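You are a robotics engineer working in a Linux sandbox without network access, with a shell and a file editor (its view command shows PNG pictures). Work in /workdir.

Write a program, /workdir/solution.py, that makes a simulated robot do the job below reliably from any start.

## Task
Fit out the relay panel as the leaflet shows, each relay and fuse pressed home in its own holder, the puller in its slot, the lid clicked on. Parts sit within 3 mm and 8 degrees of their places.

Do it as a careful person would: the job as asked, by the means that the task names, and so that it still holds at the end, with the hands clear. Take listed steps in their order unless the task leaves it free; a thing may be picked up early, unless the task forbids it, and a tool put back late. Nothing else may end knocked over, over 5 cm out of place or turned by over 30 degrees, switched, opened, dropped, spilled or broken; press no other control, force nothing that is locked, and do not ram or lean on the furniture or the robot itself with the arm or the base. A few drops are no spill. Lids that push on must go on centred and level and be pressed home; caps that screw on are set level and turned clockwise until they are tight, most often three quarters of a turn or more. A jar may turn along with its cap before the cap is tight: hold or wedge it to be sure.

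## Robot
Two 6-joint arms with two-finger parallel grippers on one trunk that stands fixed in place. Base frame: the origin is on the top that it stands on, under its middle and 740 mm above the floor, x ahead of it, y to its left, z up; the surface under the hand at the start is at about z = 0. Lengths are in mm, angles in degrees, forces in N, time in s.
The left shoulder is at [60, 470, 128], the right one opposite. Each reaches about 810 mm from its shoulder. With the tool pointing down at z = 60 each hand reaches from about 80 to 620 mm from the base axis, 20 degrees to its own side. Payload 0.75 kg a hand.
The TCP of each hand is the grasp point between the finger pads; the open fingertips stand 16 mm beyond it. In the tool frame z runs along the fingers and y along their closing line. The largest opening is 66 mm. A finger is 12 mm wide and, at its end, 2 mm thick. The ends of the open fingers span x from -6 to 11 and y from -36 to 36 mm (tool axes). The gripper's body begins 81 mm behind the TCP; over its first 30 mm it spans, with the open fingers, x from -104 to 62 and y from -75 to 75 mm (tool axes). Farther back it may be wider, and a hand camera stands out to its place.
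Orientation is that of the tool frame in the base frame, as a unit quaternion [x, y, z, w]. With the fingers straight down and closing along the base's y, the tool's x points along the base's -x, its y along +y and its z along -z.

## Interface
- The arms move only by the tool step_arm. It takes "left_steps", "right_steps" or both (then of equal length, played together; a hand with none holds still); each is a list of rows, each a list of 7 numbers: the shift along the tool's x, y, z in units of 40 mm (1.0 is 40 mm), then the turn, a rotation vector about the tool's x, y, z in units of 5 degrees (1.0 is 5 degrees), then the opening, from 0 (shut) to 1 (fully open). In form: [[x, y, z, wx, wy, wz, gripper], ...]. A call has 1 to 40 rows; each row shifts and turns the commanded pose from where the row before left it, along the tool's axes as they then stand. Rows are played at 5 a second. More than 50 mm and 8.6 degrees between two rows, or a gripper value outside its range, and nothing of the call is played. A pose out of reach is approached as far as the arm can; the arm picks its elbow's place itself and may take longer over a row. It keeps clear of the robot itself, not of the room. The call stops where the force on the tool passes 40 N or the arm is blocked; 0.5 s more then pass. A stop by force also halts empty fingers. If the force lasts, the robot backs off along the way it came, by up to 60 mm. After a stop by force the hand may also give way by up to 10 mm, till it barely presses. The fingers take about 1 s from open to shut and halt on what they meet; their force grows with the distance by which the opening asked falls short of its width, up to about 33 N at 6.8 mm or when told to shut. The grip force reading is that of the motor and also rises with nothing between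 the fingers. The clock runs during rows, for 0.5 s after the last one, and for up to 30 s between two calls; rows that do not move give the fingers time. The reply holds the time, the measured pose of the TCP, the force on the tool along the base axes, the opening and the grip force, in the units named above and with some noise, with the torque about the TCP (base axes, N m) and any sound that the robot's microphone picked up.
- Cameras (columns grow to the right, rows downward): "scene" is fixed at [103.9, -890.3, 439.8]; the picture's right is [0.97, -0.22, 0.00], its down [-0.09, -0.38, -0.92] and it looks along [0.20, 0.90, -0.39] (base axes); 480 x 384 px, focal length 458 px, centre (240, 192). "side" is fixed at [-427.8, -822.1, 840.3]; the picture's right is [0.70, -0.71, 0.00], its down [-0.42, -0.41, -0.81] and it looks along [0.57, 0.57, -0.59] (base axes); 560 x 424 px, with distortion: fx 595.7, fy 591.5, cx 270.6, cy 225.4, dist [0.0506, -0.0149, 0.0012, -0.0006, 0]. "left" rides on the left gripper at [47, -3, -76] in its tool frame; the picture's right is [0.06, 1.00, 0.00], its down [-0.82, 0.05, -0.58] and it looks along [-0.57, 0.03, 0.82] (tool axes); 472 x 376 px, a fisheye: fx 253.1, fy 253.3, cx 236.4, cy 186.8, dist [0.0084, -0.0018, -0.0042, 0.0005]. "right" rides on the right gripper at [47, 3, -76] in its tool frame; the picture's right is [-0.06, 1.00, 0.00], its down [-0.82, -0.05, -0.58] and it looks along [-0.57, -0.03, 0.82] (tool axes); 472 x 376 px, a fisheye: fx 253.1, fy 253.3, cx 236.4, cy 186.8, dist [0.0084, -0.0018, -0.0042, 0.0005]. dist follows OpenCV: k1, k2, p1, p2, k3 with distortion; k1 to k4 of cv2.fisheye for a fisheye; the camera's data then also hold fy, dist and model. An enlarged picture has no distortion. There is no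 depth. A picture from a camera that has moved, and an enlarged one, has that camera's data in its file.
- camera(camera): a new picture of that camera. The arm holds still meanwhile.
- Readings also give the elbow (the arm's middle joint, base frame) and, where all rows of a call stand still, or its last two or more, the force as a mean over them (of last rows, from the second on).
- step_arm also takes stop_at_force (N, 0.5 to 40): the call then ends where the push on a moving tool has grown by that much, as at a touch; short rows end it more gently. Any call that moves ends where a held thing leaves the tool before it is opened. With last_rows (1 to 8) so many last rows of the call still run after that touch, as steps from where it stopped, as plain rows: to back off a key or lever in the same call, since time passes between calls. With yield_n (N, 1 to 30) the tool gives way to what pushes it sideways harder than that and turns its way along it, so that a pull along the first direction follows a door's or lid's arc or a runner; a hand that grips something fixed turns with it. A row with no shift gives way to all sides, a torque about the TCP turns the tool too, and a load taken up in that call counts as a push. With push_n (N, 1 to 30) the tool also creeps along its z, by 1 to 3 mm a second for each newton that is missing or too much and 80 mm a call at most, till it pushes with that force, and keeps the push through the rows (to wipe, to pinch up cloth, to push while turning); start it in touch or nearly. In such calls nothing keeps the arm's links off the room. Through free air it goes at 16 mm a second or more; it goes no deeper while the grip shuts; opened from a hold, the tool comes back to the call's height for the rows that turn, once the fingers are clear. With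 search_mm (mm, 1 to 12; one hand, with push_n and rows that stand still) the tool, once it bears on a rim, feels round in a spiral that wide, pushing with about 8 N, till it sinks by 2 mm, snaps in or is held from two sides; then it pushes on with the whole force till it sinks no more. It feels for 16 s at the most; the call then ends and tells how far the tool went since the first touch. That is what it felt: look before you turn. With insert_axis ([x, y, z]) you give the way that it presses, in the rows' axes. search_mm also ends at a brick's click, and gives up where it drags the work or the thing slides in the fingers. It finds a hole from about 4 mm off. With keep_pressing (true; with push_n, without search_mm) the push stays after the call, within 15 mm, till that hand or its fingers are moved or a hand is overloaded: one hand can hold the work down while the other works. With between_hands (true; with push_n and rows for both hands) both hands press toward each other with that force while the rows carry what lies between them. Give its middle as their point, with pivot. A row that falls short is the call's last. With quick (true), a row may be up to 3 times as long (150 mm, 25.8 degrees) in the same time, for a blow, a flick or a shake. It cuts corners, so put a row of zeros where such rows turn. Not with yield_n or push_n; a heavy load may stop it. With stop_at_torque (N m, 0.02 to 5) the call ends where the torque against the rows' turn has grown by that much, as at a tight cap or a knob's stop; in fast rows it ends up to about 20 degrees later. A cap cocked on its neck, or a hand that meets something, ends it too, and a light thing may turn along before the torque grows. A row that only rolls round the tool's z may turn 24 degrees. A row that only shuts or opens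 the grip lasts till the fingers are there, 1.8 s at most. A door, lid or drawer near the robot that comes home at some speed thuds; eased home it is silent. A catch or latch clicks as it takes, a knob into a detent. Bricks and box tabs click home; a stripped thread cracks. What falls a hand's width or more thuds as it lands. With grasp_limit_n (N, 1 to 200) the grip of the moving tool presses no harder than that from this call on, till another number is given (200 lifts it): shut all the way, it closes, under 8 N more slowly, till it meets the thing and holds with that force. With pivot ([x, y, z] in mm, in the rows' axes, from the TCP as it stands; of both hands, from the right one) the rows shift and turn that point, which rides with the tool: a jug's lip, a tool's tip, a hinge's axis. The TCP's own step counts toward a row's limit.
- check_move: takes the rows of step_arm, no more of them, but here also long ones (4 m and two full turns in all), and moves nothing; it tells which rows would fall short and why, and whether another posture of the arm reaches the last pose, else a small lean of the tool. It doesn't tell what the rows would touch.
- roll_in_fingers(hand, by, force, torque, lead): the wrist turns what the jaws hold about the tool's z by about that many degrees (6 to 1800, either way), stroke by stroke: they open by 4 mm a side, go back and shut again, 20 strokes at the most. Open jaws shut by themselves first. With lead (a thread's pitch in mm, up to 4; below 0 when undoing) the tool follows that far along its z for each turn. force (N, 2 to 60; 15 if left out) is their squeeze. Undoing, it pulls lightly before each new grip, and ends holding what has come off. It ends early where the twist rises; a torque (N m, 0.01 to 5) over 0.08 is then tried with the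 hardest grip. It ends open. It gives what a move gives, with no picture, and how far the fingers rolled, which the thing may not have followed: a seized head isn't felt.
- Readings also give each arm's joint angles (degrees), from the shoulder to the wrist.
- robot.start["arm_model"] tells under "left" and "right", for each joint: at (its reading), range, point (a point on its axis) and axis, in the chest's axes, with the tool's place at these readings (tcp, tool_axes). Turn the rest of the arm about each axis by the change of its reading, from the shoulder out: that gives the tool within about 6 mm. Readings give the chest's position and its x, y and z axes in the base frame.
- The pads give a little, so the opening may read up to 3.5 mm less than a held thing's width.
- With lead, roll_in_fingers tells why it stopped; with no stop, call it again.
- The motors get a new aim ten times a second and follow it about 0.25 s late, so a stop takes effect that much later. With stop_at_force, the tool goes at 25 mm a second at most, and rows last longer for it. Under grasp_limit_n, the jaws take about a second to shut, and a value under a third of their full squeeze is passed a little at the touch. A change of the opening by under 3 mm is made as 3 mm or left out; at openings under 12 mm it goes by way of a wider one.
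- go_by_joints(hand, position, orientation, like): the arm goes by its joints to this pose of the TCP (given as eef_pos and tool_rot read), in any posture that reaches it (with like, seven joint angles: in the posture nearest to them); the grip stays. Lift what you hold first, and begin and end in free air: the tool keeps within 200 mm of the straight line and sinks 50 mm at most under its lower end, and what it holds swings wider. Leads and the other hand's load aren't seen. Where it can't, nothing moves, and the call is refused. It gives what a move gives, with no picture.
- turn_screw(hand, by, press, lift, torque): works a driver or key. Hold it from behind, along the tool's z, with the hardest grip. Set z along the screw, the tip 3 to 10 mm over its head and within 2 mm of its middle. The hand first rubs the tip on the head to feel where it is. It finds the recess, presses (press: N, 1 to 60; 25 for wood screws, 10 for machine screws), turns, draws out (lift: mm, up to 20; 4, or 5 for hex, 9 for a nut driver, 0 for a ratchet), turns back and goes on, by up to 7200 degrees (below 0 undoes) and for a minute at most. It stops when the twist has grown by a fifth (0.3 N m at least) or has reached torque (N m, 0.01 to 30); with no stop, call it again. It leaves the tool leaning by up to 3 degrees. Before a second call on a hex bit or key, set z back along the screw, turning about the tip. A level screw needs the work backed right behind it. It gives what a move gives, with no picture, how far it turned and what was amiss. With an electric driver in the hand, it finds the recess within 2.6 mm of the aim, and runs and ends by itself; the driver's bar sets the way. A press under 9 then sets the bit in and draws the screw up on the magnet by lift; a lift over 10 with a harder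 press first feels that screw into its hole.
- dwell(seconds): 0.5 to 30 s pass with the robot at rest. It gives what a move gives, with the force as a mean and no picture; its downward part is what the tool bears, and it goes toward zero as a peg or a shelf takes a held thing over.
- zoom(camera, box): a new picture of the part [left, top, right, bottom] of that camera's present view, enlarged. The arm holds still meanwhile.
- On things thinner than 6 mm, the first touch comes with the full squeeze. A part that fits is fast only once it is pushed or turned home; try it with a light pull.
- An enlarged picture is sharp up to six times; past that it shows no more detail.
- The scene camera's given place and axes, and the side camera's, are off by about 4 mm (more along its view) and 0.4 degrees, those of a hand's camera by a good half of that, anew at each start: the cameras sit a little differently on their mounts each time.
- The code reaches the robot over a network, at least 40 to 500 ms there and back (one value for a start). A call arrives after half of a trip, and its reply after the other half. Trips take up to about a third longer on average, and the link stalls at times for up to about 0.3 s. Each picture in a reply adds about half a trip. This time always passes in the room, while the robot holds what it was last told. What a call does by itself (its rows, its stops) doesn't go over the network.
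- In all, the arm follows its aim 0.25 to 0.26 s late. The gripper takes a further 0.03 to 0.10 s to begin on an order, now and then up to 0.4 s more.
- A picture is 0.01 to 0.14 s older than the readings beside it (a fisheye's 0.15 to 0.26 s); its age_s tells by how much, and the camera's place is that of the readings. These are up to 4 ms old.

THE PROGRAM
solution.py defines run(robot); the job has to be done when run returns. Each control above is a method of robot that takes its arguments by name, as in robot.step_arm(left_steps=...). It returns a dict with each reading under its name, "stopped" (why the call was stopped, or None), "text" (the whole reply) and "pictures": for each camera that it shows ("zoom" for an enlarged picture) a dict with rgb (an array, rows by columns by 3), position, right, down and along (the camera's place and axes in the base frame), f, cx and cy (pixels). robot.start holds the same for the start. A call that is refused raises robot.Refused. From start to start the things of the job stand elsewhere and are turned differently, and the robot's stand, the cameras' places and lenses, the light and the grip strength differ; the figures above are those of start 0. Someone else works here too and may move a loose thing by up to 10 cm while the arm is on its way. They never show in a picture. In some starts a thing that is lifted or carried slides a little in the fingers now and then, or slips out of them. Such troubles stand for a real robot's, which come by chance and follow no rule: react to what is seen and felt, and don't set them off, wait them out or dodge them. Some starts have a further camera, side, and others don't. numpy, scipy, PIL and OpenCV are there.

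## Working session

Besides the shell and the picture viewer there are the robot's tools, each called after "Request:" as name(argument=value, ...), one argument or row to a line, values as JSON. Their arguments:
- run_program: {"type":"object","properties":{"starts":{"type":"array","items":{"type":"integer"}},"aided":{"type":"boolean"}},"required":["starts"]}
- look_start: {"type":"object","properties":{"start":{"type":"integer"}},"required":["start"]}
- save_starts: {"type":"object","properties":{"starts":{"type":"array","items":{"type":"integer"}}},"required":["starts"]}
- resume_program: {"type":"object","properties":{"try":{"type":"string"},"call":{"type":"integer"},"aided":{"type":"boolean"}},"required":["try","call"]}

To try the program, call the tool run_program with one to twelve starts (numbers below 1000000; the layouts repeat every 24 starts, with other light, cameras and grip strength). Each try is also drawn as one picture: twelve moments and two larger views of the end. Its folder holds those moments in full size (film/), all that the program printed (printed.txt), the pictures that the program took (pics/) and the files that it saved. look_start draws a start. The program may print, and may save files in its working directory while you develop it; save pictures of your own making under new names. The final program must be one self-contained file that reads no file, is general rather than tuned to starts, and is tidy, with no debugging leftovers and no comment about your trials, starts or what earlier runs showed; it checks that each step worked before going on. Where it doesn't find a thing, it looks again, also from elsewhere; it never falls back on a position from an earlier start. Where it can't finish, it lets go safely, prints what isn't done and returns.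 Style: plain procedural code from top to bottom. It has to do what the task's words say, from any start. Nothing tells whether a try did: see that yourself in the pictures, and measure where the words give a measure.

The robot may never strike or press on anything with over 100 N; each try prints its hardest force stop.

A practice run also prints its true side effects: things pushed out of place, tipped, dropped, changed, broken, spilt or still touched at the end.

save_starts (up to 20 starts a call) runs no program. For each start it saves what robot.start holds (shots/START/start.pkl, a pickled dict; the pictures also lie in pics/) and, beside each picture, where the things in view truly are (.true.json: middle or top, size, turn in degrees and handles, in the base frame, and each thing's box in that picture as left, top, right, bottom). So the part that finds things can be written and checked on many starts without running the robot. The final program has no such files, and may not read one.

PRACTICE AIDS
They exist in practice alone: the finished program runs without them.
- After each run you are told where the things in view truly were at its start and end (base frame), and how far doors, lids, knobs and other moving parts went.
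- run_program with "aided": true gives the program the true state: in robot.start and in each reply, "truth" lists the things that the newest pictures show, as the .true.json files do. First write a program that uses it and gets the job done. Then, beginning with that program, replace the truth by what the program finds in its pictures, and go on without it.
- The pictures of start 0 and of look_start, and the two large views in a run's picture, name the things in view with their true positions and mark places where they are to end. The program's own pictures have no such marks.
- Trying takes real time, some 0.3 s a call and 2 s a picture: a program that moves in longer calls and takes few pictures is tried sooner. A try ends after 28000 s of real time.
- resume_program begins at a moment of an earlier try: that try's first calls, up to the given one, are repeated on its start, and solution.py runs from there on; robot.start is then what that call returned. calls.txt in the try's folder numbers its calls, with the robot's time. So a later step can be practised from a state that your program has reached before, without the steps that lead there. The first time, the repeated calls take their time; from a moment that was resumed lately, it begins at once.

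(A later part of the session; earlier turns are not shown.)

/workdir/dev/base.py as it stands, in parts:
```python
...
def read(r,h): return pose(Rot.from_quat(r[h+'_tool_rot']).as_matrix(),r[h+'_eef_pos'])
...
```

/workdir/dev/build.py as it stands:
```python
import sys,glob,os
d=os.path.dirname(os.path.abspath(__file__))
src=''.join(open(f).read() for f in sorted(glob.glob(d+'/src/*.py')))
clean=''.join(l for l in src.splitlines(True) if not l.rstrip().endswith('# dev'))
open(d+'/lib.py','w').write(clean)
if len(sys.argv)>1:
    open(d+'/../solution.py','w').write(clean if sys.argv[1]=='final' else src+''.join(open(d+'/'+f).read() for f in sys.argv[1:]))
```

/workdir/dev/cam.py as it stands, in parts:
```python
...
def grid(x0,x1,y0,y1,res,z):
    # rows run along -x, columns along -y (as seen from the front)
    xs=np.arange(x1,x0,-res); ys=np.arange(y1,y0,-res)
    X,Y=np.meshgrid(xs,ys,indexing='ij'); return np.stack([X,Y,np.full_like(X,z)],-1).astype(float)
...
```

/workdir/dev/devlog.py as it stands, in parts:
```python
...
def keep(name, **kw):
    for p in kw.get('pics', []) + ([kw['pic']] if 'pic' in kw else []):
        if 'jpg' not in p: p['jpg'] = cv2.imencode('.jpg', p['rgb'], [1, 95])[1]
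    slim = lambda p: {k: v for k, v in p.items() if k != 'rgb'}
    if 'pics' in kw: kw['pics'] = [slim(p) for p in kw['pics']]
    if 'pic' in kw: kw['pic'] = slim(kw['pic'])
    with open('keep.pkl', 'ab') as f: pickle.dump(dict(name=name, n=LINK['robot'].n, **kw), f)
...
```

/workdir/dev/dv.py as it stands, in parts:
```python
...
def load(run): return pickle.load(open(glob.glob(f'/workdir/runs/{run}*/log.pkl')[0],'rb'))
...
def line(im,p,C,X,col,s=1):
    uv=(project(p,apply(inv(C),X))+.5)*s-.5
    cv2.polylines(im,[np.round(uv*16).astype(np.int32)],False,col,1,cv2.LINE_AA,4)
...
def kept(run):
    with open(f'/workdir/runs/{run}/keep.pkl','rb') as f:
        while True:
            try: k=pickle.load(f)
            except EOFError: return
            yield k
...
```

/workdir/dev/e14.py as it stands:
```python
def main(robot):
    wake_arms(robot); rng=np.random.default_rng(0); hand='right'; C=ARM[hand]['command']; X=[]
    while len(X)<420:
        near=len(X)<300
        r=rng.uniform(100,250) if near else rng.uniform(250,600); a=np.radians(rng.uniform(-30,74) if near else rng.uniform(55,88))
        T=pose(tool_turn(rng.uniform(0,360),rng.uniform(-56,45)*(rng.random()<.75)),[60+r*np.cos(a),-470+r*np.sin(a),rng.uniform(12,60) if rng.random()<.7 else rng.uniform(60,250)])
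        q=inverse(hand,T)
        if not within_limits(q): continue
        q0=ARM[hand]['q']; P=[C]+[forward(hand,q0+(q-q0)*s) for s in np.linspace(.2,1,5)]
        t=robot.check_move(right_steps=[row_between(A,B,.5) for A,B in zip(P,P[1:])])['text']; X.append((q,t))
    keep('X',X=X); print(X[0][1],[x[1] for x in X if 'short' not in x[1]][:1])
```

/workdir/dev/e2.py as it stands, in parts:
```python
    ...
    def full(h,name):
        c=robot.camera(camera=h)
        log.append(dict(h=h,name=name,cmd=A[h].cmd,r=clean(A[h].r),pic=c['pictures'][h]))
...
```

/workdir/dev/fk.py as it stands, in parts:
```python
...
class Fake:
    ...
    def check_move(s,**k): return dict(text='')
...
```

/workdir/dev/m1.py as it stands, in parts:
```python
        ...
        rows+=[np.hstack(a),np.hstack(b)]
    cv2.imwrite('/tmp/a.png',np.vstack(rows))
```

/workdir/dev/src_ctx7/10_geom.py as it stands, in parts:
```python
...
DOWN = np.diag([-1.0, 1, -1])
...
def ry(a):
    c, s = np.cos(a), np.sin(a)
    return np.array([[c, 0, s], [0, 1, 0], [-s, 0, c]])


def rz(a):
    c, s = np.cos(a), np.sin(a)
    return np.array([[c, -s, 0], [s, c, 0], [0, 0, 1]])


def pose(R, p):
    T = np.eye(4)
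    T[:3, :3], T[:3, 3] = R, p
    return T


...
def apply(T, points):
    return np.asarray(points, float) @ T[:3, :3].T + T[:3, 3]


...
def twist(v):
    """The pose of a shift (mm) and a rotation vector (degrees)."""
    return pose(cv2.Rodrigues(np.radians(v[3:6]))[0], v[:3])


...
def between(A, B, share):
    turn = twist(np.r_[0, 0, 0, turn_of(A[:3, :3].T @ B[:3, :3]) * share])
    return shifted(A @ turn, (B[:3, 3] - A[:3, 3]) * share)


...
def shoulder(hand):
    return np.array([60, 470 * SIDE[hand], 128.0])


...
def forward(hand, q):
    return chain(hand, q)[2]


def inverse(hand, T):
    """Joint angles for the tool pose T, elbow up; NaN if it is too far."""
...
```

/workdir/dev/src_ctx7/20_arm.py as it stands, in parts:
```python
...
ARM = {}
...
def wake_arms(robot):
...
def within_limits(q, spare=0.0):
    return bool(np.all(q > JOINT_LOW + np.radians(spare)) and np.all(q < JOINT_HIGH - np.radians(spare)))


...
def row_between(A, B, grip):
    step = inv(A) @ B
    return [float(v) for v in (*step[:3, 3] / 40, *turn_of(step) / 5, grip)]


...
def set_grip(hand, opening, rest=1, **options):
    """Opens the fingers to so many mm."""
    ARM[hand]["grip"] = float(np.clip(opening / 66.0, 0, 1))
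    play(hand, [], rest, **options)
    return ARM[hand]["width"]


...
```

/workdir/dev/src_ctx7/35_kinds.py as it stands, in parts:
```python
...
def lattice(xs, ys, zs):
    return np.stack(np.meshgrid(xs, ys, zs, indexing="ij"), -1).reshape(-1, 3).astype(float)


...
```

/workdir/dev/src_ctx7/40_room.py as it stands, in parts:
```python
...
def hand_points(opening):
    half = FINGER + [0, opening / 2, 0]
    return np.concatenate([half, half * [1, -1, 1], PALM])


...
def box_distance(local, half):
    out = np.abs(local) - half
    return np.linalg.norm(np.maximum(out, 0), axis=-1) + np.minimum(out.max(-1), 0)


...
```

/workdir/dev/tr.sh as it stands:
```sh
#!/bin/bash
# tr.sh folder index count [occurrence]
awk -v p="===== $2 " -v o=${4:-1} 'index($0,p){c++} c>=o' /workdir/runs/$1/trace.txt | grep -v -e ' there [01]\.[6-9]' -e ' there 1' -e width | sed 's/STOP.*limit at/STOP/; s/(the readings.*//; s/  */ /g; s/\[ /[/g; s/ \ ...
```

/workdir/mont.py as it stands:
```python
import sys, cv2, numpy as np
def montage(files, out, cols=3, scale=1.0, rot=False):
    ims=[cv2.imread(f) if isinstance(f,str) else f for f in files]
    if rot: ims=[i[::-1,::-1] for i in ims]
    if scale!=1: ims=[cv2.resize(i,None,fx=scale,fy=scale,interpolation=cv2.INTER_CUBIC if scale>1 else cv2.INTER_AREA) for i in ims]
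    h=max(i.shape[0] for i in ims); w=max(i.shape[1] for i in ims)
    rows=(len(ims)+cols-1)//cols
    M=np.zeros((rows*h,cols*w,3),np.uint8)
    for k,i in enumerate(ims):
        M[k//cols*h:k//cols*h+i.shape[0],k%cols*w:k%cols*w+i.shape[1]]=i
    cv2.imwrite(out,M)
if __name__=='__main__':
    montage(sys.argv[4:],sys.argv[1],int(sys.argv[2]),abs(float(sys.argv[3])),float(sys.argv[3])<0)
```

```bash
cd /workdir/dev; cat ../runs/009_start0/printed.txt | head -30 | cut -c1-260; echo; cat ../runs/007_start0/printed.txt | head -50 | cut -c1-220
```

```text
76 
77  row 2 (row 2: the arm would meet the robot's body; short by 5.0 mm and 1.0 degrees; no clear posture reaches the last pose from here; it does with the tool turned by [-14.0, 5.0, 0.0] degrees about the base axes)
80  row 2 (row 2: the arm would meet the robot's body; short by 27.0 mm and 4.0 degrees; no clear posture reaches the last pose from here; it does with the tool turned by [-7.0, 13.0, 0.0] degrees about the base axes)
85  row 2 (row 2: the arm would meet the robot's body; short by 61.0 mm and 8.0 degrees; no clear posture reaches the last pose from here; it does with the tool turned by [-17.0, 25.0, 0.0] degrees about the base axes)
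90  row 2 (row 2: the arm would meet the robot's body; short by 97.0 mm and 14.0 degrees; no clear posture reaches the last pose from here; it does with the tool turned by [3.0, 30.0, 0.0] degrees about the base axes)
100  row 2 (row 2: the arm would meet the robot's body; short by 165.0 mm and 24.0 degrees; no clear posture reaches the last pose from here)
115  row 2 (row 2: the arm would meet the robot's body; short by 260.0 mm and 37.0 degrees; no clear posture reaches the last pose from here)
140  row 2 (row 2: the arm would meet the robot's body; short by 401.0 mm and 61.0 degrees; no clear posture reaches the last pose from here)

left waist+ -20 140 first bad 78 | : row 14, 15, 16, 17, 18, 19, 20, 21, 22, 23, 24, 25, 26, 27, 28, 29, 30, 31, 32, 33, 34, 35, 36, 37 (row 14: the arm would meet the robot's body; short by 6.0 mm and 1.0 deg
left waist+ 10 110 first bad 78 | : row 14, 15, 16, 17, 18, 19, 20, 21, 22, 23, 24, 25, 26, 27, 28, 29, 30, 31, 32, 33, 34, 35, 36, 37 (row 14: the arm would meet the robot's body; short by 7.0 mm and 1.0 deg
left waist+ 40 70 first bad 78 | : row 14, 15, 16, 17, 18, 19, 20, 21, 22, 23, 24, 25, 26, 27, 28, 29, 30, 31, 32, 33, 34, 35, 36, 37 (row 14: the arm would meet the robot's body; short by 10.0 mm and 1.0 de
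left waist+ -20 110 first bad 78 | : row 14, 15, 16, 17, 18, 19, 20, 21, 22, 23, 24, 25, 26, 27, 28, 29, 30, 31, 32, 33, 34, 35, 36, 37 (row 14: the arm would meet the robot's body; short by 8.0 mm and 2.0 deg
left waist- first bad None | every row is in reach
left near head 0 tilt 0 roll 0 first bad 130 | : row 31, 32, 33, 34, 35, 36, 37, 38 (row 31: the arm would meet the robot's body; short by 7.0 mm and 0.0 degrees; no clear posture reaches the last pose from here)
left near head 0 tilt 0 roll 180 first bad 155 | : row 26, 27, 28, 29, 30, 31, 32, 33, 34, 35, 36, 37, 38 (row 26: the arm would meet the robot's body; short by 6.0 mm and 0.0 degrees; no clear posture reaches the last p
left near head 0 tilt 0 roll 90 first bad 165 | : row 24, 25, 26, 27, 28, 29, 30, 31, 32, 33, 34, 35, 36, 37, 38 (row 24: the arm would meet the robot's body; short by 5.0 mm and 0.0 degrees; no clear posture reaches the
left near head 0 tilt 30 roll 0 first bad 110 | : row 35, 36, 37, 38 (row 35: the arm would meet the robot's body; short by 5.0 mm and 0.0 degrees; no clear posture reaches the last pose from here)
left near head 0 tilt 30 roll 170 first bad 120 | : row 33, 34, 35, 36, 37, 38 (row 33: the arm would meet the robot's body; short by 3.0 mm and 0.0 degrees; no clear posture reaches the last pose from here)
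left near head 45 tilt 0 roll 0 first bad 130 | : row 31, 32, 33, 34, 35, 36, 37, 38 (row 31: the arm would meet the robot's body; short by 5.0 mm and 0.0 degrees; no clear posture reaches the last pose from here)
left near head 45 tilt 0 roll 180 first bad 155 | : row 26, 27, 28, 29, 30, 31, 32, 33, 34, 35, 36, 37, 38 (row 26: the arm would meet the robot's body; short by 5.0 mm and 0.0 degrees; no clear posture reaches the last 
left near head 45 tilt 0 roll 90 first bad 170 | : row 23, 24, 25, 26, 27, 28, 29, 30, 31, 32, 33, 34, 35, 36, 37, 38 (row 23: the arm would meet the robot's body; short by 5.0 mm and 0.0 degrees; no clear posture reache
left near head 45 tilt 30 roll 0 first bad 110 | : row 35, 36, 37, 38 (row 35: the arm would meet the robot's body; short by 4.0 mm and 0.0 degrees; no clear posture reaches the last pose from here)
left near head 45 tilt 30 roll 170 first bad 115 | : row 34, 35, 36, 37, 38 (row 34: the arm would meet the robot's body; short by 8.0 mm and 0.0 degrees; no clear posture reaches the last pose from here)
left near head 70 tilt 0 roll 0 first bad 140 | : row 29, 30, 31, 32, 33, 34, 35, 36, 37, 38 (row 29: the arm would meet the robot's body; short by 4.0 mm and 0.0 degrees; no clear posture reaches the last pose from here
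left near head 70 tilt 0 roll 180 first bad 155 | : row 26, 27, 28, 29, 30, 31, 32, 33, 34, 35, 36, 37, 38 (row 26: the arm would meet the robot's body; short by 5.0 mm and 0.0 degrees; no clear posture reaches the last 
left near head 70 tilt 0 roll 90 first bad 160 | : row 25, 26, 27, 28, 29, 30, 31, 32, 33, 34, 35, 36, 37, 38 (row 25: the arm would meet the robot's body; short by 6.0 mm and 0.0 degrees; no clear posture reaches the la
left near head 70 tilt 30 roll 0 first bad 105 | : row 36, 37, 38 (row 36: the arm would meet the robot's body; short by 5.0 mm and 0.0 degrees; no clear posture reaches the last pose from here)
left near head 70 tilt 30 roll 170 first bad 115 | : row 34, 35, 36, 37, 38 (row 34: the arm would meet the robot's body; short by 4.0 mm and 0.0 degrees; no clear posture reaches the last pose from here)
right waist+ -20 140 first bad 78 | : row 14, 15, 16, 17, 18, 19, 20, 21, 22, 23, 24, 25, 26, 27, 28, 29, 30, 31, 32, 33, 34, 35, 36, 37 (row 14: the arm would meet the robot's body; short by 5.0 mm and 1.0 de
right waist+ 10 110 first bad 78 | : row 14, 15, 16, 17, 18, 19, 20, 21, 22, 23, 24, 25, 26, 27, 28, 29, 30, 31, 32, 33, 34, 35, 36, 37 (row 14: the arm would meet the robot's body; short by 7.0 mm and 1.0 de
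right waist+ 40 70 first bad 78 | : row 14, 15, 16, 17, 18, 19, 20, 21, 22, 23, 24, 25, 26, 27, 28, 29, 30, 31, 32, 33, 34, 35, 36, 37 (row 14: the arm would meet the robot's body; short by 10.0 mm and 1.0 d
right waist+ -20 110 first bad 78 | : row 14, 15, 16, 17, 18, 19, 20, 21, 22, 23, 24, 25, 26, 27, 28, 29, 30, 31, 32, 33, 34, 35, 36, 37 (row 14: the arm would meet the robot's body; short by 7.0 mm and 1.0 de
right waist- first bad None | every row is in reach
right near head 0 tilt 0 roll 0 first bad 130 | : row 31, 32, 33, 34, 35, 36, 37, 38 (row 31: the arm would meet the robot's body; short by 6.0 mm and 0.0 degrees; no clear posture reaches the last pose from here)
right near head 0 tilt 0 roll 180 first bad 150 | : row 27, 28, 29, 30, 31, 32, 33, 34, 35, 36, 37, 38 (row 27: the arm would meet the robot's body; short by 7.0 mm and 0.0 degrees; no clear posture reaches the last pose
right near head 0 tilt 0 roll 90 first bad 165 | : row 24, 25, 26, 27, 28, 29, 30, 31, 32, 33, 34, 35, 36, 37, 38 (row 24: the arm would meet the robot's body; short by 3.0 mm and 0.0 degrees; no clear posture reaches th
right near head 0 tilt 30 roll 0 first bad 110 | : row 35, 36, 37, 38 (row 35: the arm would meet the robot's body; short by 3.0 mm and 0.0 degrees; no clear posture reaches the last pose from here)
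right near head 0 tilt 30 roll 170 first bad 115 | : row 34, 35, 36, 37, 38 (row 34: the arm would meet the robot's body; short by 5.0 mm and 0.0 degrees; no clear posture reaches the last pose from here)
right near head 45 tilt 0 roll 0 first bad 130 | : row 31, 32, 33, 34, 35, 36, 37, 38 (row 31: the arm would meet the robot's body; short by 3.0 mm and 0.0 degrees; no clear posture reaches the last pose from here)
right near head 45 tilt 0 roll 180 first bad 150 | : row 27, 28, 29, 30, 31, 32, 33, 34, 35, 36, 37, 38 (row 27: the arm would meet the robot's body; short by 4.0 mm and 0.0 degrees; no clear posture reaches the last pos
right near head 45 tilt 0 roll 90 first bad 165 | : row 24, 25, 26, 27, 28, 29, 30, 31, 32, 33, 34, 35, 36, 37, 38 (row 24: the arm would meet the robot's body; short by 7.0 mm and 0.0 degrees; no clear posture reaches t
right near head 45 tilt 30 roll 0 first bad 110 | : row 35, 36, 37, 38 (row 35: the arm would meet the robot's body; short by 3.0 mm and 0.0 degrees; no clear posture reaches the last pose from here)
right near head 45 tilt 30 roll 170 first bad 105 | : row 36, 37, 38 (row 36: the arm would meet the robot's body; short by 8.0 mm and 0.0 degrees; no clear posture reaches the last pose from here)
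right near head 70 tilt 0 roll 0 first bad 125 | : row 32, 33, 34, 35, 36, 37, 38 (row 32: the arm would meet the robot's body; short by 5.0 mm and 0.0 degrees; no clear posture reaches the last pose from here)
right near head 70 tilt 0 roll 180 first bad 150 | : row 27, 28, 29, 30, 31, 32, 33, 34, 35, 36, 37, 38 (row 27: the arm would meet the robot's body; short by 4.0 mm and 0.0 degrees; no clear posture reaches the last pos
right near head 70 tilt 0 roll 90 first bad 160 | : row 25, 26, 27, 28, 29, 30, 31, 32, 33, 34, 35, 36, 37, 38 (row 25: the arm would meet the robot's body; short by 5.0 mm and 0.0 degrees; no clear posture reaches the l
right near head 70 tilt 30 roll 0 first bad 105 | : row 36, 37, 38 (row 36: the arm would meet the robot's body; short by 5.0 mm and 0.0 degrees; no clear posture reaches the last pose from here)
right near head 70 tilt 30 roll 170 first bad 105 | : row 36, 37, 38 (row 36: the arm would meet the robot's body; short by 8.0 mm and 0.0 degrees; no clear posture reaches the last pose from here)
```

```bash
cd /workdir/dev; ./tr.sh 033_start8 13 12; python3 - <<'E'
import pickle,numpy as np,collections,re
L=pickle.load(open('/workdir/runs/033_start8/log.pkl','rb'))['log']
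C=[e for e in L if e['name']=='check_move']
print(len(C), C[0]['n'], C[-1]['n'])
cnt=collections.Counter(re.sub(r'[-\d.]+','#',e['r']['text'])[:170] for e in C)
for k,v in cnt.most_common(): print(v,k)
E
ls ../runs/023_start0 ../runs/024_start0; cat ../runs/024_start0/printed.txt | head -5 | cut -c1-300
```

```text
1100 ===== 13 small red fuse
1104 see mini red 1.39 0.29 [177.1 425.1 2.8]
1364 ===== 14 small green fuse
1368 see mini green 1.31 0.27 [79.6 195.4 3.]
1368 move left 7.58 3.79 30 [114. 192. 2.5]
1377 take left True [-0.6 0.2 0.1] 28.90
1390 see mini green 1.31 0.30 [114. 191.7 2.2]
1390 direct left 1.65 52
1398 take left True [-0.6 0.2 0.8] 29.10
1405 inspect True 0.86 [0.2 -2.3 0.4 -1.4 -0. -0.1] [-0. -0.4 0.1]
1416 hover 10 [0.2 0.3 8.5] [0.4 -0.6 -0.]
1425 SOUND heard: snap
526 72 2091
223 left hand would fall short: row # (row #: the arm would meet the robot's body; short by # mm and # degrees; no clear posture reaches the last pose from here)
149 left hand would fall short: row # (row #: the arm would meet the robot's body; short by # mm and # degrees; no clear posture reaches the last pose from here; it does with
134 left hand would fall short: row # (row #: the arm would meet the robot's body; short by # mm and # degrees; another posture of the arm reaches the last pose)
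14 left hand would fall short: row #, #, #, # (row #: the arm would meet the robot's body; short by # mm and # degrees; no clear posture reaches the last pose from here)
4 right hand would fall short: row # (row #: the arm would meet the robot's body; short by # mm and # degrees; no clear posture reaches the last pose from here; it does wit
2 every row is in reach
../runs/023_start0:
calls.txt
film
film.png
log.pkl
pics
printed.txt
solution.py

../runs/024_start0:
calls.txt
film
film.png
log.pkl
pics
printed.txt
solution.py
every row is in reach ['every row is in reach']
calls 420 clock 0 real 111 cpu 1
```

```bash
cd /workdir/dev; cat > b1.py <<'E'
from dv import *
import re,os
if not os.path.exists('/tmp/foot.pkl'):
  D=[]
  for f in sorted(glob.glob('/workdir/runs/0[23][0-9]*/log.pkl')):
    if int(f.split('/')[3][:3])<24: continue
    try: L=pickle.load(open(f,'rb'))['log']
    except Exception: continue
    if not any(e['name']=='check_move' for e in L): continue
    cmd={}; 
    for e in L:
        kw=e['kw']
        if e['name']=='go_by_joints': cmd[kw['hand']]=pose(Rotation.from_quat(kw['orientation']).as_matrix(),kw['position'])
        elif e['name'] in('step_arm','check_move'):
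            h=[k for k in kw if k.endswith('_steps')][0][:-6]
            if h not in cmd: continue
            P=[cmd[h]]
            for r in kw[h+'_steps']: P.append(P[-1]@twist(np.r_[np.array(r[:3])*40,np.array(r[3:6])*5]))
            t=e['r']['text']
            if e['name']=='step_arm':
                cmd[h]=P[-1]
                if e['r'].get('stopped') or 'out of reach' in t: cmd.pop(h)
                continue
            m=re.search(r'\(row (\d+): the arm would meet the robot.s body; short by ([\d.]+) mm and ([\d.]+)',t)
            g=kw[h+'_steps'][-1][6]
            if 'every row' in t: D.append((h,0,P[-1],g,f))
            elif m:
                k=int(m.group(1)); d=np.linalg.norm(P[k][:3,3]-P[k-1][:3,3]); s=float(m.group(2))
                if s<d-2: D.append((h,1,between(P[k],P[k-1],s/d),g,f))
  pickle.dump(D,open('/tmp/foot.pkl','wb'))
D=pickle.load(open('/tmp/foot.pkl','rb'))
import collections; print(collections.Counter((d[4].split('/')[3],d[1]) for d in D))
E
python3 b1.py; python3 - <<'E'
import sys; sys.path.insert(0,'/workdir/dev')
from dv import *
D=pickle.load(open('/workdir/runs/024_start0/log.pkl','rb')); print(D.keys())
X=[k for k in D['keep'] if k['name']=='X'][0]['X']; print(len(X), sum('every' in t for q,t in X))
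E
```

```text
Counter({('033_start8', 1): 524, ('033_start9', 1): 72, ('033_start9', 0): 33, ('033_start0', 1): 24, ('033_start11', 0): 21, ('033_start4', 1): 16, ('033_start0', 0): 13, ('033_start4', 0): 12, ('033_start1', 0): 10, ('033_start7', 1): 10, ('033_start11', 1): 9, ('033_start7', 0): 9, ('026_start3', 0): 8, ('033_start10', 0): 8, ('033_start5', 0): 8, ('033_start10', 1): 6, ('033_start6', 0): 5, ('033_start6', 1): 5, ('033_start1', 1): 4, ('033_start3', 1): 4, ('033_start3', 0): 4, ('033_start2', 0): 3, ('033_start5', 1): 3, ('033_start8', 0): 2})
dict_keys(['log', 'keep', 'start'])
420 329
```

```bash
cd /workdir/dev; cat > b2.py <<'E'
from dv import *
import re
D=pickle.load(open('/tmp/foot.pkl','rb'))
X=[k for k in pickle.load(open('/workdir/runs/024_start0/log.pkl','rb'))['keep'] if k['name']=='X'][0]['X']
S=[(h,b,T) for h,b,T,g,f in D]
for q,t in X:
    if 'every' in t: S.append(('right',0,forward('right',q)))
    elif q[0]<np.radians(75): S.append(('right',2,forward('right',q)))
# dedupe
U={}
for h,b,T in S: U[(h,b,tuple(np.round(T[:3,3]/3)),tuple(np.round(T[:3,:3].ravel()*10)))]=(h,b,T)
S=list(U.values()); print(len(S),np.bincount([s[1] for s in S]))
pickle.dump(S,open('/tmp/S.pkl','wb'))
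P=hand_points(33)
for h,b,T in [s for s in S if s[1]==1][::6]:
    W=apply(T,P)-shoulder(h)*[1,1,0]; r=np.hypot(W[:,0],W[:,1]); d=np.linalg.norm(W,axis=1); t=T[:3,3]-shoulder(h)*[1,1,0]
    low=W[:,2]<170
    print(h,'tcp r %.0f z %.0f'%(np.hypot(*t[:2]),t[2]),'tilt %.0f'%np.degrees(np.arccos(-T[2,2])),'min d %.0f'%d.min(),P[d.argmin()],'min r %.0f'%r.min(),P[r.argmin()],'z %.0f'%W[r.argmin(),2],np.degrees(inverse(h,T)).round())
E
python3 b2.py
```

```text
678 [446 141  91]
right tcp r 166 z 40 tilt 3 min d 145 [ 13.24 -26.9   -8.  ] min r 91 [ 27. -75. -79.] z 122 [ 68. -22. 151.  -0.  54.  63.]
right tcp r 141 z 102 tilt 17 min d 149 [ 8.2 18.5 16. ] min r 83 [ 27.  75. -79.] z 188 [ 57. -28. 143. -11.  78. -43.]
right tcp r 133 z 103 tilt 12 min d 143 [ 8.2 18.5 16. ] min r 82 [ 27.  75. -79.] z 188 [ 51. -32. 145.  -6.  78. -38.]
right tcp r 142 z 97 tilt 42 min d 148 [  8.2 -18.5  16. ] min r 117 [  8.2 -18.5  16. ] z 90 [ 21.  -7. 135.  14.  91.  15.]
left tcp r 159 z 85 tilt 32 min d 157 [-1.8 18.5 16. ] min r 93 [ 27.  75. -79.] z 166 [ 14. -18. 145.  25.  77.  39.]
right tcp r 195 z 35 tilt 32 min d 132 [ 27.  75. -79.] min r 93 [  27.   75. -100.] z 106 [  62.  -18.  157.   45.   49. -120.]
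right tcp r 157 z 74 tilt 42 min d 149 [  1.53 -18.5   16.  ] min r 112 [-27. -75. -79.] z 146 [ 66.  -7. 142. -26.  81. 158.]
left tcp r 197 z 29 tilt 31 min d 140 [-27. -75. -79.] min r 113 [-27. -75. -79.] z 83 [ 73. -10. 152. -39.  54. -50.]
right tcp r 141 z 69 tilt 26 min d 136 [-1.8 18.5 16. ] min r 93 [-101.   23.  -96.] z 201 [ -11.  -14.  142.    8.   77. -160.]
left tcp r 153 z 100 tilt 16 min d 157 [ 8.2 18.5 16. ] min r 93 [ 27.  75. -79.] z 185 [ 21. -27. 143.  11.  76.  43.]
left tcp r 155 z 95 tilt 57 min d 156 [  8.2 -18.5  16. ] min r 131 [ -1.8 -18.5  16. ] z 87 [   3.    3.  134.   24.   96. -161.]
left tcp r 149 z 102 tilt 41 min d 155 [  8.2 -18.5  16. ] min r 84 [-27. -75. -79.] z 180 [ -15.  -18.  145.   29.   85. -143.]
right tcp r 155 z 44 tilt 37 min d 138 [ -5.6 -22.    6. ] min r 94 [ 27. -75. -79.] z 126 [ 50.  -7. 147.  27.  70.  33.]
right tcp r 186 z 49 tilt 53 min d 135 [ 27.  75. -79.] min r 108 [  0.  75. -79.] z 100 [  44.    1.  149.   45.   73. -151.]
left tcp r 132 z 103 tilt 31 min d 144 [ 8.2 18.5 16. ] min r 110 [ 8.2 18.5 16. ] z 92 [  4. -18. 139.  11.  87.  12.]
left tcp r 121 z 100 tilt 55 min d 132 [ 8.2 18.5 16. ] min r 98 [-1.8 18.5 16. ] z 94 [ 53.  -2. 138. -18.  97. 161.]
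left tcp r 130 z 106 tilt 32 min d 143 [-1.8 18.5 16. ] min r 82 [ 27.  75. -79.] z 183 [-11. -24. 144.  20.  86.  28.]
left tcp r 127 z 91 tilt 33 min d 137 [ 8.2 18.5 16. ] min r 108 [ 8.2 18.5 16. ] z 85 [ 22. -13. 138.   0.  87.  18.]
left tcp r 130 z 99 tilt 34 min d 140 [-1.8 18.5 16. ] min r 102 [ 27.  75. -79.] z 192 [  1. -16. 140.  13.  88.  37.]
left tcp r 128 z 101 tilt 34 min d 139 [  8.2 -18.5  16. ] min r 97 [-27. -75. -79.] z 193 [   2.  -17.  140.   13.   88. -142.]
left tcp r 123 z 104 tilt 29 min d 137 [-1.8 18.5 16. ] min r 89 [-101.   23.  -96.] z 238 [ 45. -23. 142. -13.  86. 150.]
left tcp r 132 z 108 tilt 34 min d 145 [ 8.2 18.5 16. ] min r 107 [ 62.  10. -82.] z 203 [ -4. -18. 140.  16.  89.  -5.]
left tcp r 149 z 100 tilt 58 min d 154 [ 8.2 18.5 16. ] min r 125 [-9.02 25.15 -3.  ] z 110 [ 65.   1. 137. -26.  96. 157.]
left tcp r 149 z 100 tilt 43 min d 155 [ -1.8 -18.5  16. ] min r 113 [ 27. -75. -79.] z 179 [ 61. -10. 139. -22.  89. -29.]
```

```bash
cd /workdir/dev; cat > e25.py <<'E'
import re
def main(robot):
    wake_arms(robot); rng=np.random.default_rng(int(abs(robot.start['right_eef_pos'][0])*10)); hand='right'; C=ARM[hand]['command']; X=[]; q0=ARM[hand]['q']
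    foot=shoulder(hand)*[1,1,0]
    for e in range(34,8,-2):
        q=np.radians([30,45,e,0,60,0]); P=[C]+[forward(hand,q0+(q-q0)*s) for s in np.linspace(.1,1,10)]
        t=robot.check_move(right_steps=[row_between(A,B,.5) for A,B in zip(P,P[1:])])['text']
        if 'every' not in t: print('elbow',e,t[:200]); break
    for e in range(16,0,-2):
        q=np.radians([30,30,100,0,e,0]); P=[C]+[forward(hand,q0+(q-q0)*s) for s in np.linspace(.1,1,10)]
        t=robot.check_move(right_steps=[row_between(A,B,.5) for A,B in zip(P,P[1:])])['text']
        if 'every' not in t: print('pitch',e,t[:200]); break
    for e in range(118,128,1):
        q=np.radians([30,0,90,0,e,0]); P=[C]+[forward(hand,q0+(q-q0)*s) for s in np.linspace(.1,1,10)]
        t=robot.check_move(right_steps=[row_between(A,B,.5) for A,B in zip(P,P[1:])])['text']
        if 'every' not in t: print('pitch',e,t[:200]); break
    while len(X)<450:
        a=np.radians(rng.uniform(-15,70)); R=rz(a+rng.normal(0,.8))@ry(np.radians(rng.uniform(0,60)))@DOWN@rz(rng.uniform(-np.pi,np.pi))
        z=rng.uniform(8,40) if rng.random()<.5 else rng.uniform(40,200); g=rng.choice([0,.45,1])
        if rng.random()<.65: Ts=[pose(R,foot+rz(a)@[r,0,z]) for r in np.arange(240,70,-5)]; mode=0
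        else: r=rng.uniform(105,190); Ts=[pose(R,foot+rz(a)@[r,0,z]) for z in np.arange(212,5,-6)]; mode=1
        Q=[inverse(hand,T) for T in Ts]
        if not within_limits(Q[0]): continue
        n=next((i for i,q in enumerate(Q) if not within_limits(q)),len(Q)); Ts=Ts[:n]
        if n<15: continue
        P=[C]+[forward(hand,q0+(Q[0]-q0)*s) for s in np.linspace(.2,1,5)[:-1]]+Ts
        t=robot.check_move(right_steps=[row_between(A,B,g) for A,B in zip(P,P[1:])])['text']; X.append((mode,g,P,t))
    keep('X',X=X)
E
python3 build.py devlog.py e25.py
```

```text
(no output)
```

Request:
run_program(
  starts=[0,1],
)

```text
start 0: the program ran to its end; ended at 44 s after 483 calls; force stops 0; side effects: none; picture: runs/034_start0/film.png
truly, at the start (base frame, mm): fuse puller middle [253.0, 169.0, 22.0], turned -90.0 degrees; black relay middle [113.0, -308.0, 14.0], turned 94.0 degrees; yellow relay middle [329.0, -166.0, 20.0], turned -77.0 degrees; grey relay middle [150.0, 24.0, 14.0], turned 129.0 degrees; small brown relay middle [443.0, -183.0, 8.0], turned -4.0 degrees; small blue relay middle [378.0, -448.0, 8.0], turned -29.0 degrees; large blue fuse middle [412.0, -346.0, 4.0], turned -99.0 degrees; large orange fuse middle [163.0, -374.0, 4.0], turned -78.0 degrees; large red fuse middle [375.0, -227.0, 4.0], turned 143.0 degrees; large green fuse middle [399.0, -100.0, 4.0], turned -52.0 degrees; small orange fuse middle [279.0, 383.0, 3.0], turned -108.0 degrees; small red fuse middle [122.0, 339.0, 3.0], turned -132.0 degrees; small blue fuse middle [420.0, 13.0, 3.0], turned 62.0 degrees; small yellow fuse middle [107.0, 131.0, 3.0], turned 59.0 degrees; small red fuse middle [172.0, -122.0, 3.0], turned -139.0 degrees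; small green fuse middle [454.0, -97.0, 3.0], turned 70.0 degrees
truly, at the end (base frame, mm): fuse puller middle [253.0, 169.0, 22.0], turned -90.0 degrees; black relay middle [113.0, -308.0, 14.0], turned 94.0 degrees; yellow relay middle [329.0, -166.0, 20.0], turned -77.0 degrees; grey relay middle [150.0, 24.0, 14.0], turned 129.0 degrees; small brown relay middle [443.0, -183.0, 8.0], turned -4.0 degrees; small blue relay middle [378.0, -448.0, 8.0], turned -29.0 degrees; large blue fuse middle [412.0, -346.0, 4.0], turned -99.0 degrees; large orange fuse middle [163.0, -374.0, 4.0], turned -78.0 degrees; large red fuse middle [375.0, -227.0, 4.0], turned 143.0 degrees; large green fuse middle [399.0, -100.0, 4.0], turned -52.0 degrees; small orange fuse middle [279.0, 383.0, 3.0], turned -108.0 degrees; small red fuse middle [122.0, 339.0, 3.0], turned -132.0 degrees; small blue fuse middle [420.0, 13.0, 3.0], turned 62.0 degrees; small yellow fuse middle [107.0, 131.0, 3.0], turned 59.0 degrees; small red fuse middle [172.0, -122.0, 3.0], turned -139.0 degrees; small green fuse middle [454.0, -97.0, 3.0], turned 70.0 degrees
pitch 127 right hand would fall short: row 10 (row 10: joint 5 at its end (1 is at the shoulder); short by 5.0 mm and 1.0 degrees; no clear posture reaches the last pose from here; it does with the tool turned 
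calls 483 clock 2 real 212 cpu 2

start 1: the program ran to its end; ended at 185 s after 483 calls; force stops 0; side effects: none; picture: runs/034_start1/film.png
truly, at the start (base frame, mm): fuse puller middle [277.0, 267.0, 22.0], turned -91.0 degrees; black relay middle [240.0, -76.0, 24.0], turned -146.0 degrees; yellow relay middle [235.0, -381.0, 14.0], turned -82.0 degrees; grey relay middle [360.0, -115.0, 14.0], turned 22.0 degrees; small brown relay middle [155.0, -21.0, 8.0], turned 31.0 degrees; small blue relay middle [456.0, 10.0, 8.0], turned 142.0 degrees; large blue fuse middle [76.0, -112.0, 4.0], turned 168.0 degrees; large orange fuse middle [163.0, 52.0, 4.0], turned -4.0 degrees; large red fuse middle [452.0, -153.0, 4.0], turned 159.0 degrees; large green fuse middle [387.0, -284.0, 4.0], turned 2.0 degrees; small orange fuse middle [132.0, 196.0, 3.0], turned -172.0 degrees; small red fuse middle [106.0, 263.0, 3.0], turned -56.0 degrees; small blue fuse middle [162.0, 133.0, 3.0], turned -150.0 degrees; small yellow fuse middle [227.0, 338.0, 3.0], turned 142.0 degrees; small red fuse middle [183.0, 259.0, 3.0], turned 59.0 degrees; small green fuse middle [395.0, 12.0, 3.0], turned -174.0 degrees
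truly, at the end (base frame, mm): fuse puller middle [277.0, 267.0, 22.0], turned -91.0 degrees; black relay middle [240.0, -76.0, 24.0], turned -146.0 degrees; yellow relay middle [235.0, -381.0, 14.0], turned -82.0 degrees; grey relay middle [360.0, -115.0, 14.0], turned 22.0 degrees; small brown relay middle [155.0, -21.0, 8.0], turned 31.0 degrees; small blue relay middle [456.0, 10.0, 8.0], turned 142.0 degrees; large blue fuse middle [76.0, -112.0, 4.0], turned 168.0 degrees; large orange fuse middle [163.0, 52.0, 4.0], turned -4.0 degrees; large red fuse middle [452.0, -153.0, 4.0], turned 159.0 degrees; large green fuse middle [387.0, -284.0, 4.0], turned 2.0 degrees; small orange fuse middle [132.0, 196.0, 3.0], turned -172.0 degrees; small red fuse middle [106.0, 263.0, 3.0], turned -56.0 degrees; small blue fuse middle [162.0, 133.0, 3.0], turned -150.0 degrees; small yellow fuse middle [227.0, 338.0, 3.0], turned 142.0 degrees; small red fuse middle [183.0, 259.0, 3.0], turned 59.0 degrees; small green fuse middle [395.0, 12.0, 3.0], turned -174.0 degrees
pitch 127 right hand would fall short: row 10 (row 10: joint 5 at its end (1 is at the shoulder); short by 8.0 mm and 2.0 degrees; no clear posture reaches the last pose from here; it does with the tool turned 
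calls 483 clock 2 real 271 cpu 2
```

```bash
cd /workdir/dev; cat > b3.py <<'E'
from dv import *
import re
B=[];F=[]
for s in (0,1):
    X=[k for k in kept(f'034_start{s}') if k['name']=='X'][0]['X']
    for mode,g,P,t in X:
        m=re.search(r'\(row (\d+): the arm would meet the robot.s body; short by ([\d.]+) mm and ([\d.]+)',t)
        if 'every' in t: F.append((mode,g,P[-1])); continue
        if not m: continue
        k=int(m.group(1))
        if k<=5: continue
        B.append((mode,g,between(P[k],P[k-1],.5),float(m.group(2)),t))
print(len(B),len(F)); pickle.dump((B,F),open('/tmp/BF.pkl','wb'))
print(np.percentile([b[3] for b in B],[0,10,50,90,100]))
import matplotlib; matplotlib.use('Agg'); import matplotlib.pyplot as plt
foot=shoulder('right')*[1,1,0]
fig,ax=plt.subplots(1,3,figsize=(15,6))
for a,zz in zip(ax,(0,-40,-90)):
    W=np.array([apply(b[2],[0,0,zz])-foot for b in B]); c=[np.degrees(np.arccos(-b[2][2,2])) for b in B]
    a.scatter(np.hypot(W[:,0],W[:,1]),W[:,2],c=c,s=10); a.set_aspect('equal'); a.grid(); a.set_title(zz)
plt.savefig('/tmp/a.png',dpi=70)
E
python3 b3.py
```

```text
616 284
[ 3.  3.  6.  8. 10.]Traceback (most recent call last):
  File "/workdir/dev/b3.py", line 15, in <module>
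    import matplotlib; matplotlib.use('Agg'); import matplotlib.pyplot as plt
    ^^^^^^^^^^^^^^^^^
ModuleNotFoundError: No module named 'matplotlib'
```

```bash
cd /workdir/dev; cat > b4.py <<'E'
from dv import *
B,F=pickle.load(open('/tmp/BF.pkl','rb')); foot=shoulder('right')*[1,1,0]
im=np.full((620,1500,3),255,np.uint8)
for k,zz in enumerate((0,-45,-90)):
    for v in range(0,300,50):
        cv2.line(im,(k*500+v*2-100,0),(k*500+v*2-100,620),(220,220,220)); cv2.line(im,(k*500,610-v*2),(k*500+500,610-v*2),(220,220,220))
    for b in B:
        w=apply(b[2],[0,0,zz])-foot; t=np.degrees(np.arccos(-b[2][2,2]))/60
        cv2.circle(im,(int(k*500+np.hypot(*w[:2])*2-100),int(610-w[2]*2)),2,(0,0,255) if b[1]==0 else (0,180,0) if b[1]<1 else (255,0,0),-1)
cv2.imwrite('/tmp/a.png',im)
E
python3 b4.py
```

```text
(no output)
```

View /tmp/a.png

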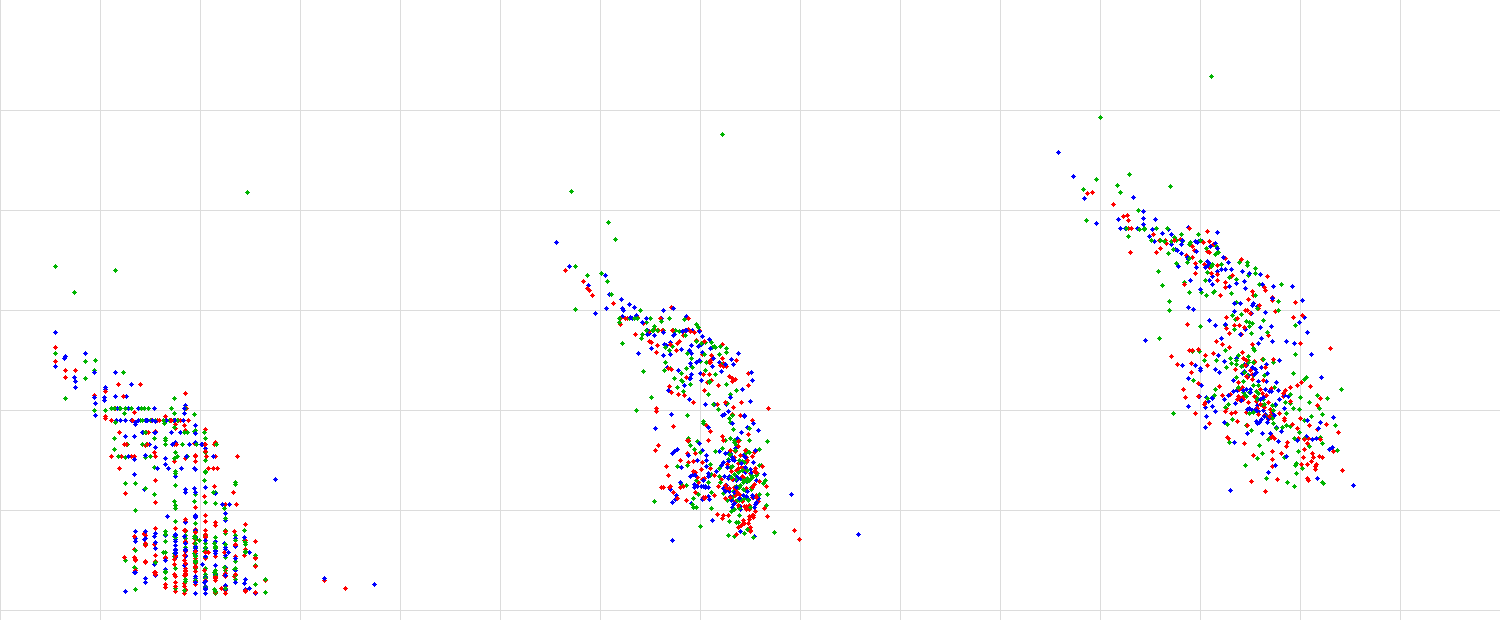

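```bash
cd /workdir/dev; cat > b5.py <<'E'
from dv import *
B,F=pickle.load(open('/tmp/BF.pkl','rb')); foot=shoulder('right')*[1,1,0]
B=[b for b in B if b[2][2,3]<112]
im=np.full((700,1400,3),255,np.uint8)
for k,op in enumerate((66,0)):
  for v in range(-150,250,50):
    cv2.line(im,(k*700+200+v*2,0),(k*700+200+v*2,700),(220,220,220)); cv2.line(im,(k*700,500-v*2),(k*700+700,500-v*2),(220,220,220))
  for b in B:
    if b[2][2,3]>60: continue
    for p in lattice([-3,9],[-op/2-2,op/2+2],[16]):
        w=apply(b[2],p)-foot
        cv2.circle(im,(int(k*700+200+w[0]*2),int(500-w[1]*2)),1,(0,0,255) if b[1]==0 else (0,180,0) if b[1]<1 else (255,0,0),-1)
cv2.imwrite('/tmp/a.png',im)
def dist(v,T,P):
    W=apply(T,P)-foot; L=(W-[v[0],v[1],0])@rz(np.radians(v[2])); return box_distance(L,np.array(v[3:6])).min()-v[6]
for op in (66,40,20,0):
    P=hand_points(op)
    r=least_squares(lambda v:[dist(v,b[2],P) for b in B],[0,0,0,100,100,75,10],loss='cauchy',f_scale=3); print(op,r.x,np.percentile(r.fun,[2,10,50,90,98]))
E
python3 b5.py
```

```text
66 [ 28.78  13.79   8.49 116.32 104.61 124.86 -40.7 ] [-10.73  -7.08  -0.01   6.45  12.68]
40 [ 34.21  14.95   8.74 103.88  94.86 108.6  -27.01] [-17.68  -9.84  -0.15   8.27  14.09]
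20 [-419.43 -101.51   15.22  570.41   78.8    95.72  -16.54] [-24.77 -14.25  -0.68   9.56  15.37]
0 [-621.85 -166.53   16.06  805.59   98.61  115.27  -32.9 ] [-28.8  -18.28  -1.28  10.67  17.95]
```

View /tmp/a.png

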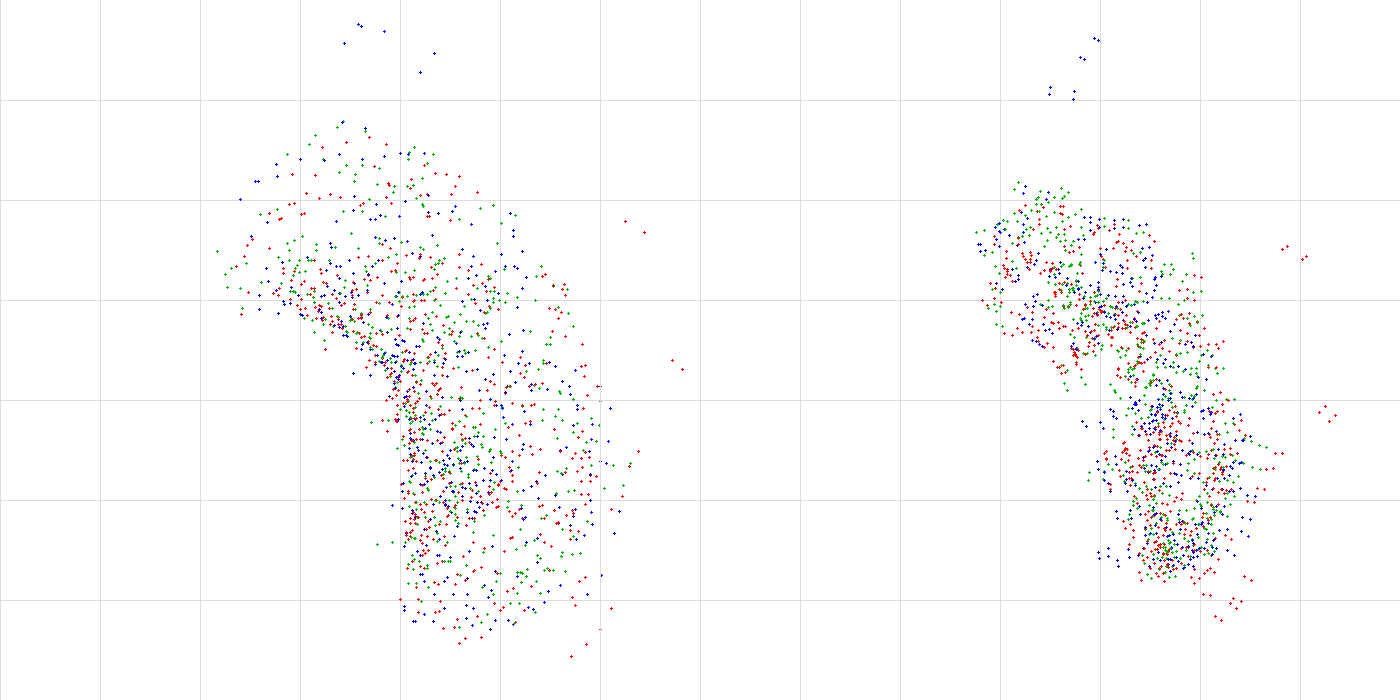

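```bash
cd /workdir/dev; python3 - <<'E'
s=open('e25.py').read()
i=s.index("    for e in range(34"); j=s.index("    while len(X)")
s=s[:i]+"    G=0 if abs(robot.start['right_eef_pos'][0]-317.7)<.3 else 29\n    set_grip(hand,G,6); C=ARM[hand]['command']; print(G,ARM[hand]['width'])\n"+s[j:]
s=s.replace("g=rng.choice([0,.45,1])","g=G/66").replace("len(X)<450","len(X)<300")
open('e26.py','w').write(s)
E
python3 build.py devlog.py e26.py
```

```text
(no output)
```

Request:
run_program(
  starts=[0,1],
)

```text
start 0: the program ran to its end; ended at 31 s after 303 calls; force stops 0; side effects: none; picture: runs/035_start0/film.png
truly, at the start (base frame, mm): fuse puller middle [253.0, 169.0, 22.0], turned -90.0 degrees; black relay middle [113.0, -308.0, 14.0], turned 94.0 degrees; yellow relay middle [329.0, -166.0, 20.0], turned -77.0 degrees; grey relay middle [150.0, 24.0, 14.0], turned 129.0 degrees; small brown relay middle [443.0, -183.0, 8.0], turned -4.0 degrees; small blue relay middle [378.0, -448.0, 8.0], turned -29.0 degrees; large blue fuse middle [412.0, -346.0, 4.0], turned -99.0 degrees; large orange fuse middle [163.0, -374.0, 4.0], turned -78.0 degrees; large red fuse middle [375.0, -227.0, 4.0], turned 143.0 degrees; large green fuse middle [399.0, -100.0, 4.0], turned -52.0 degrees; small orange fuse middle [279.0, 383.0, 3.0], turned -108.0 degrees; small red fuse middle [122.0, 339.0, 3.0], turned -132.0 degrees; small blue fuse middle [420.0, 13.0, 3.0], turned 62.0 degrees; small yellow fuse middle [107.0, 131.0, 3.0], turned 59.0 degrees; small red fuse middle [172.0, -122.0, 3.0], turned -139.0 degrees; small green fuse middle [454.0, -97.0, 3.0], turned 70.0 degrees
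truly, at the end (base frame, mm): fuse puller middle [253.0, 169.0, 22.0], turned -90.0 degrees; black relay middle [113.0, -308.0, 14.0], turned 94.0 degrees; yellow relay middle [329.0, -166.0, 20.0], turned -77.0 degrees; grey relay middle [150.0, 24.0, 14.0], turned 129.0 degrees; small brown relay middle [443.0, -183.0, 8.0], turned -4.0 degrees; small blue relay middle [378.0, -448.0, 8.0], turned -29.0 degrees; large blue fuse middle [412.0, -346.0, 4.0], turned -99.0 degrees; large orange fuse middle [163.0, -374.0, 4.0], turned -78.0 degrees; large red fuse middle [375.0, -227.0, 4.0], turned 143.0 degrees; large green fuse middle [399.0, -100.0, 4.0], turned -52.0 degrees; small orange fuse middle [279.0, 383.0, 3.0], turned -108.0 degrees; small red fuse middle [122.0, 339.0, 3.0], turned -132.0 degrees; small blue fuse middle [420.0, 13.0, 3.0], turned 62.0 degrees; small yellow fuse middle [107.0, 131.0, 3.0], turned 59.0 degrees; small red fuse middle [172.0, -122.0, 3.0], turned -139.0 degrees; small green fuse middle [454.0, -97.0, 3.0], turned 70.0 degrees
0 0.0
calls 303 clock 4 real 136 cpu 1

start 1: the program ran to its end; ended at 119 s after 303 calls; force stops 0; side effects: none; picture: runs/035_start1/film.png
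truly, at the start (base frame, mm): fuse puller middle [277.0, 267.0, 22.0], turned -91.0 degrees; black relay middle [240.0, -76.0, 24.0], turned -146.0 degrees; yellow relay middle [235.0, -381.0, 14.0], turned -82.0 degrees; grey relay middle [360.0, -115.0, 14.0], turned 22.0 degrees; small brown relay middle [155.0, -21.0, 8.0], turned 31.0 degrees; small blue relay middle [456.0, 10.0, 8.0], turned 142.0 degrees; large blue fuse middle [76.0, -112.0, 4.0], turned 168.0 degrees; large orange fuse middle [163.0, 52.0, 4.0], turned -4.0 degrees; large red fuse middle [452.0, -153.0, 4.0], turned 159.0 degrees; large green fuse middle [387.0, -284.0, 4.0], turned 2.0 degrees; small orange fuse middle [132.0, 196.0, 3.0], turned -172.0 degrees; small red fuse middle [106.0, 263.0, 3.0], turned -56.0 degrees; small blue fuse middle [162.0, 133.0, 3.0], turned -150.0 degrees; small yellow fuse middle [227.0, 338.0, 3.0], turned 142.0 degrees; small red fuse middle [183.0, 259.0, 3.0], turned 59.0 degrees; small green fuse middle [395.0, 12.0, 3.0], turned -174.0 degrees
truly, at the end (base frame, mm): fuse puller middle [277.0, 267.0, 22.0], turned -91.0 degrees; black relay middle [240.0, -76.0, 24.0], turned -146.0 degrees; yellow relay middle [235.0, -381.0, 14.0], turned -82.0 degrees; grey relay middle [360.0, -115.0, 14.0], turned 22.0 degrees; small brown relay middle [155.0, -21.0, 8.0], turned 31.0 degrees; small blue relay middle [456.0, 10.0, 8.0], turned 142.0 degrees; large blue fuse middle [76.0, -112.0, 4.0], turned 168.0 degrees; large orange fuse middle [163.0, 52.0, 4.0], turned -4.0 degrees; large red fuse middle [452.0, -153.0, 4.0], turned 159.0 degrees; large green fuse middle [387.0, -284.0, 4.0], turned 2.0 degrees; small orange fuse middle [132.0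, 196.0, 3.0], turned -172.0 degrees; small red fuse middle [106.0, 263.0, 3.0], turned -56.0 degrees; small blue fuse middle [162.0, 133.0, 3.0], turned -150.0 degrees; small yellow fuse middle [227.0, 338.0, 3.0], turned 142.0 degrees; small red fuse middle [183.0, 259.0, 3.0], turned 59.0 degrees; small green fuse middle [395.0, 12.0, 3.0], turned -174.0 degrees
29 29.0
calls 303 clock 4 real 177 cpu 1
```

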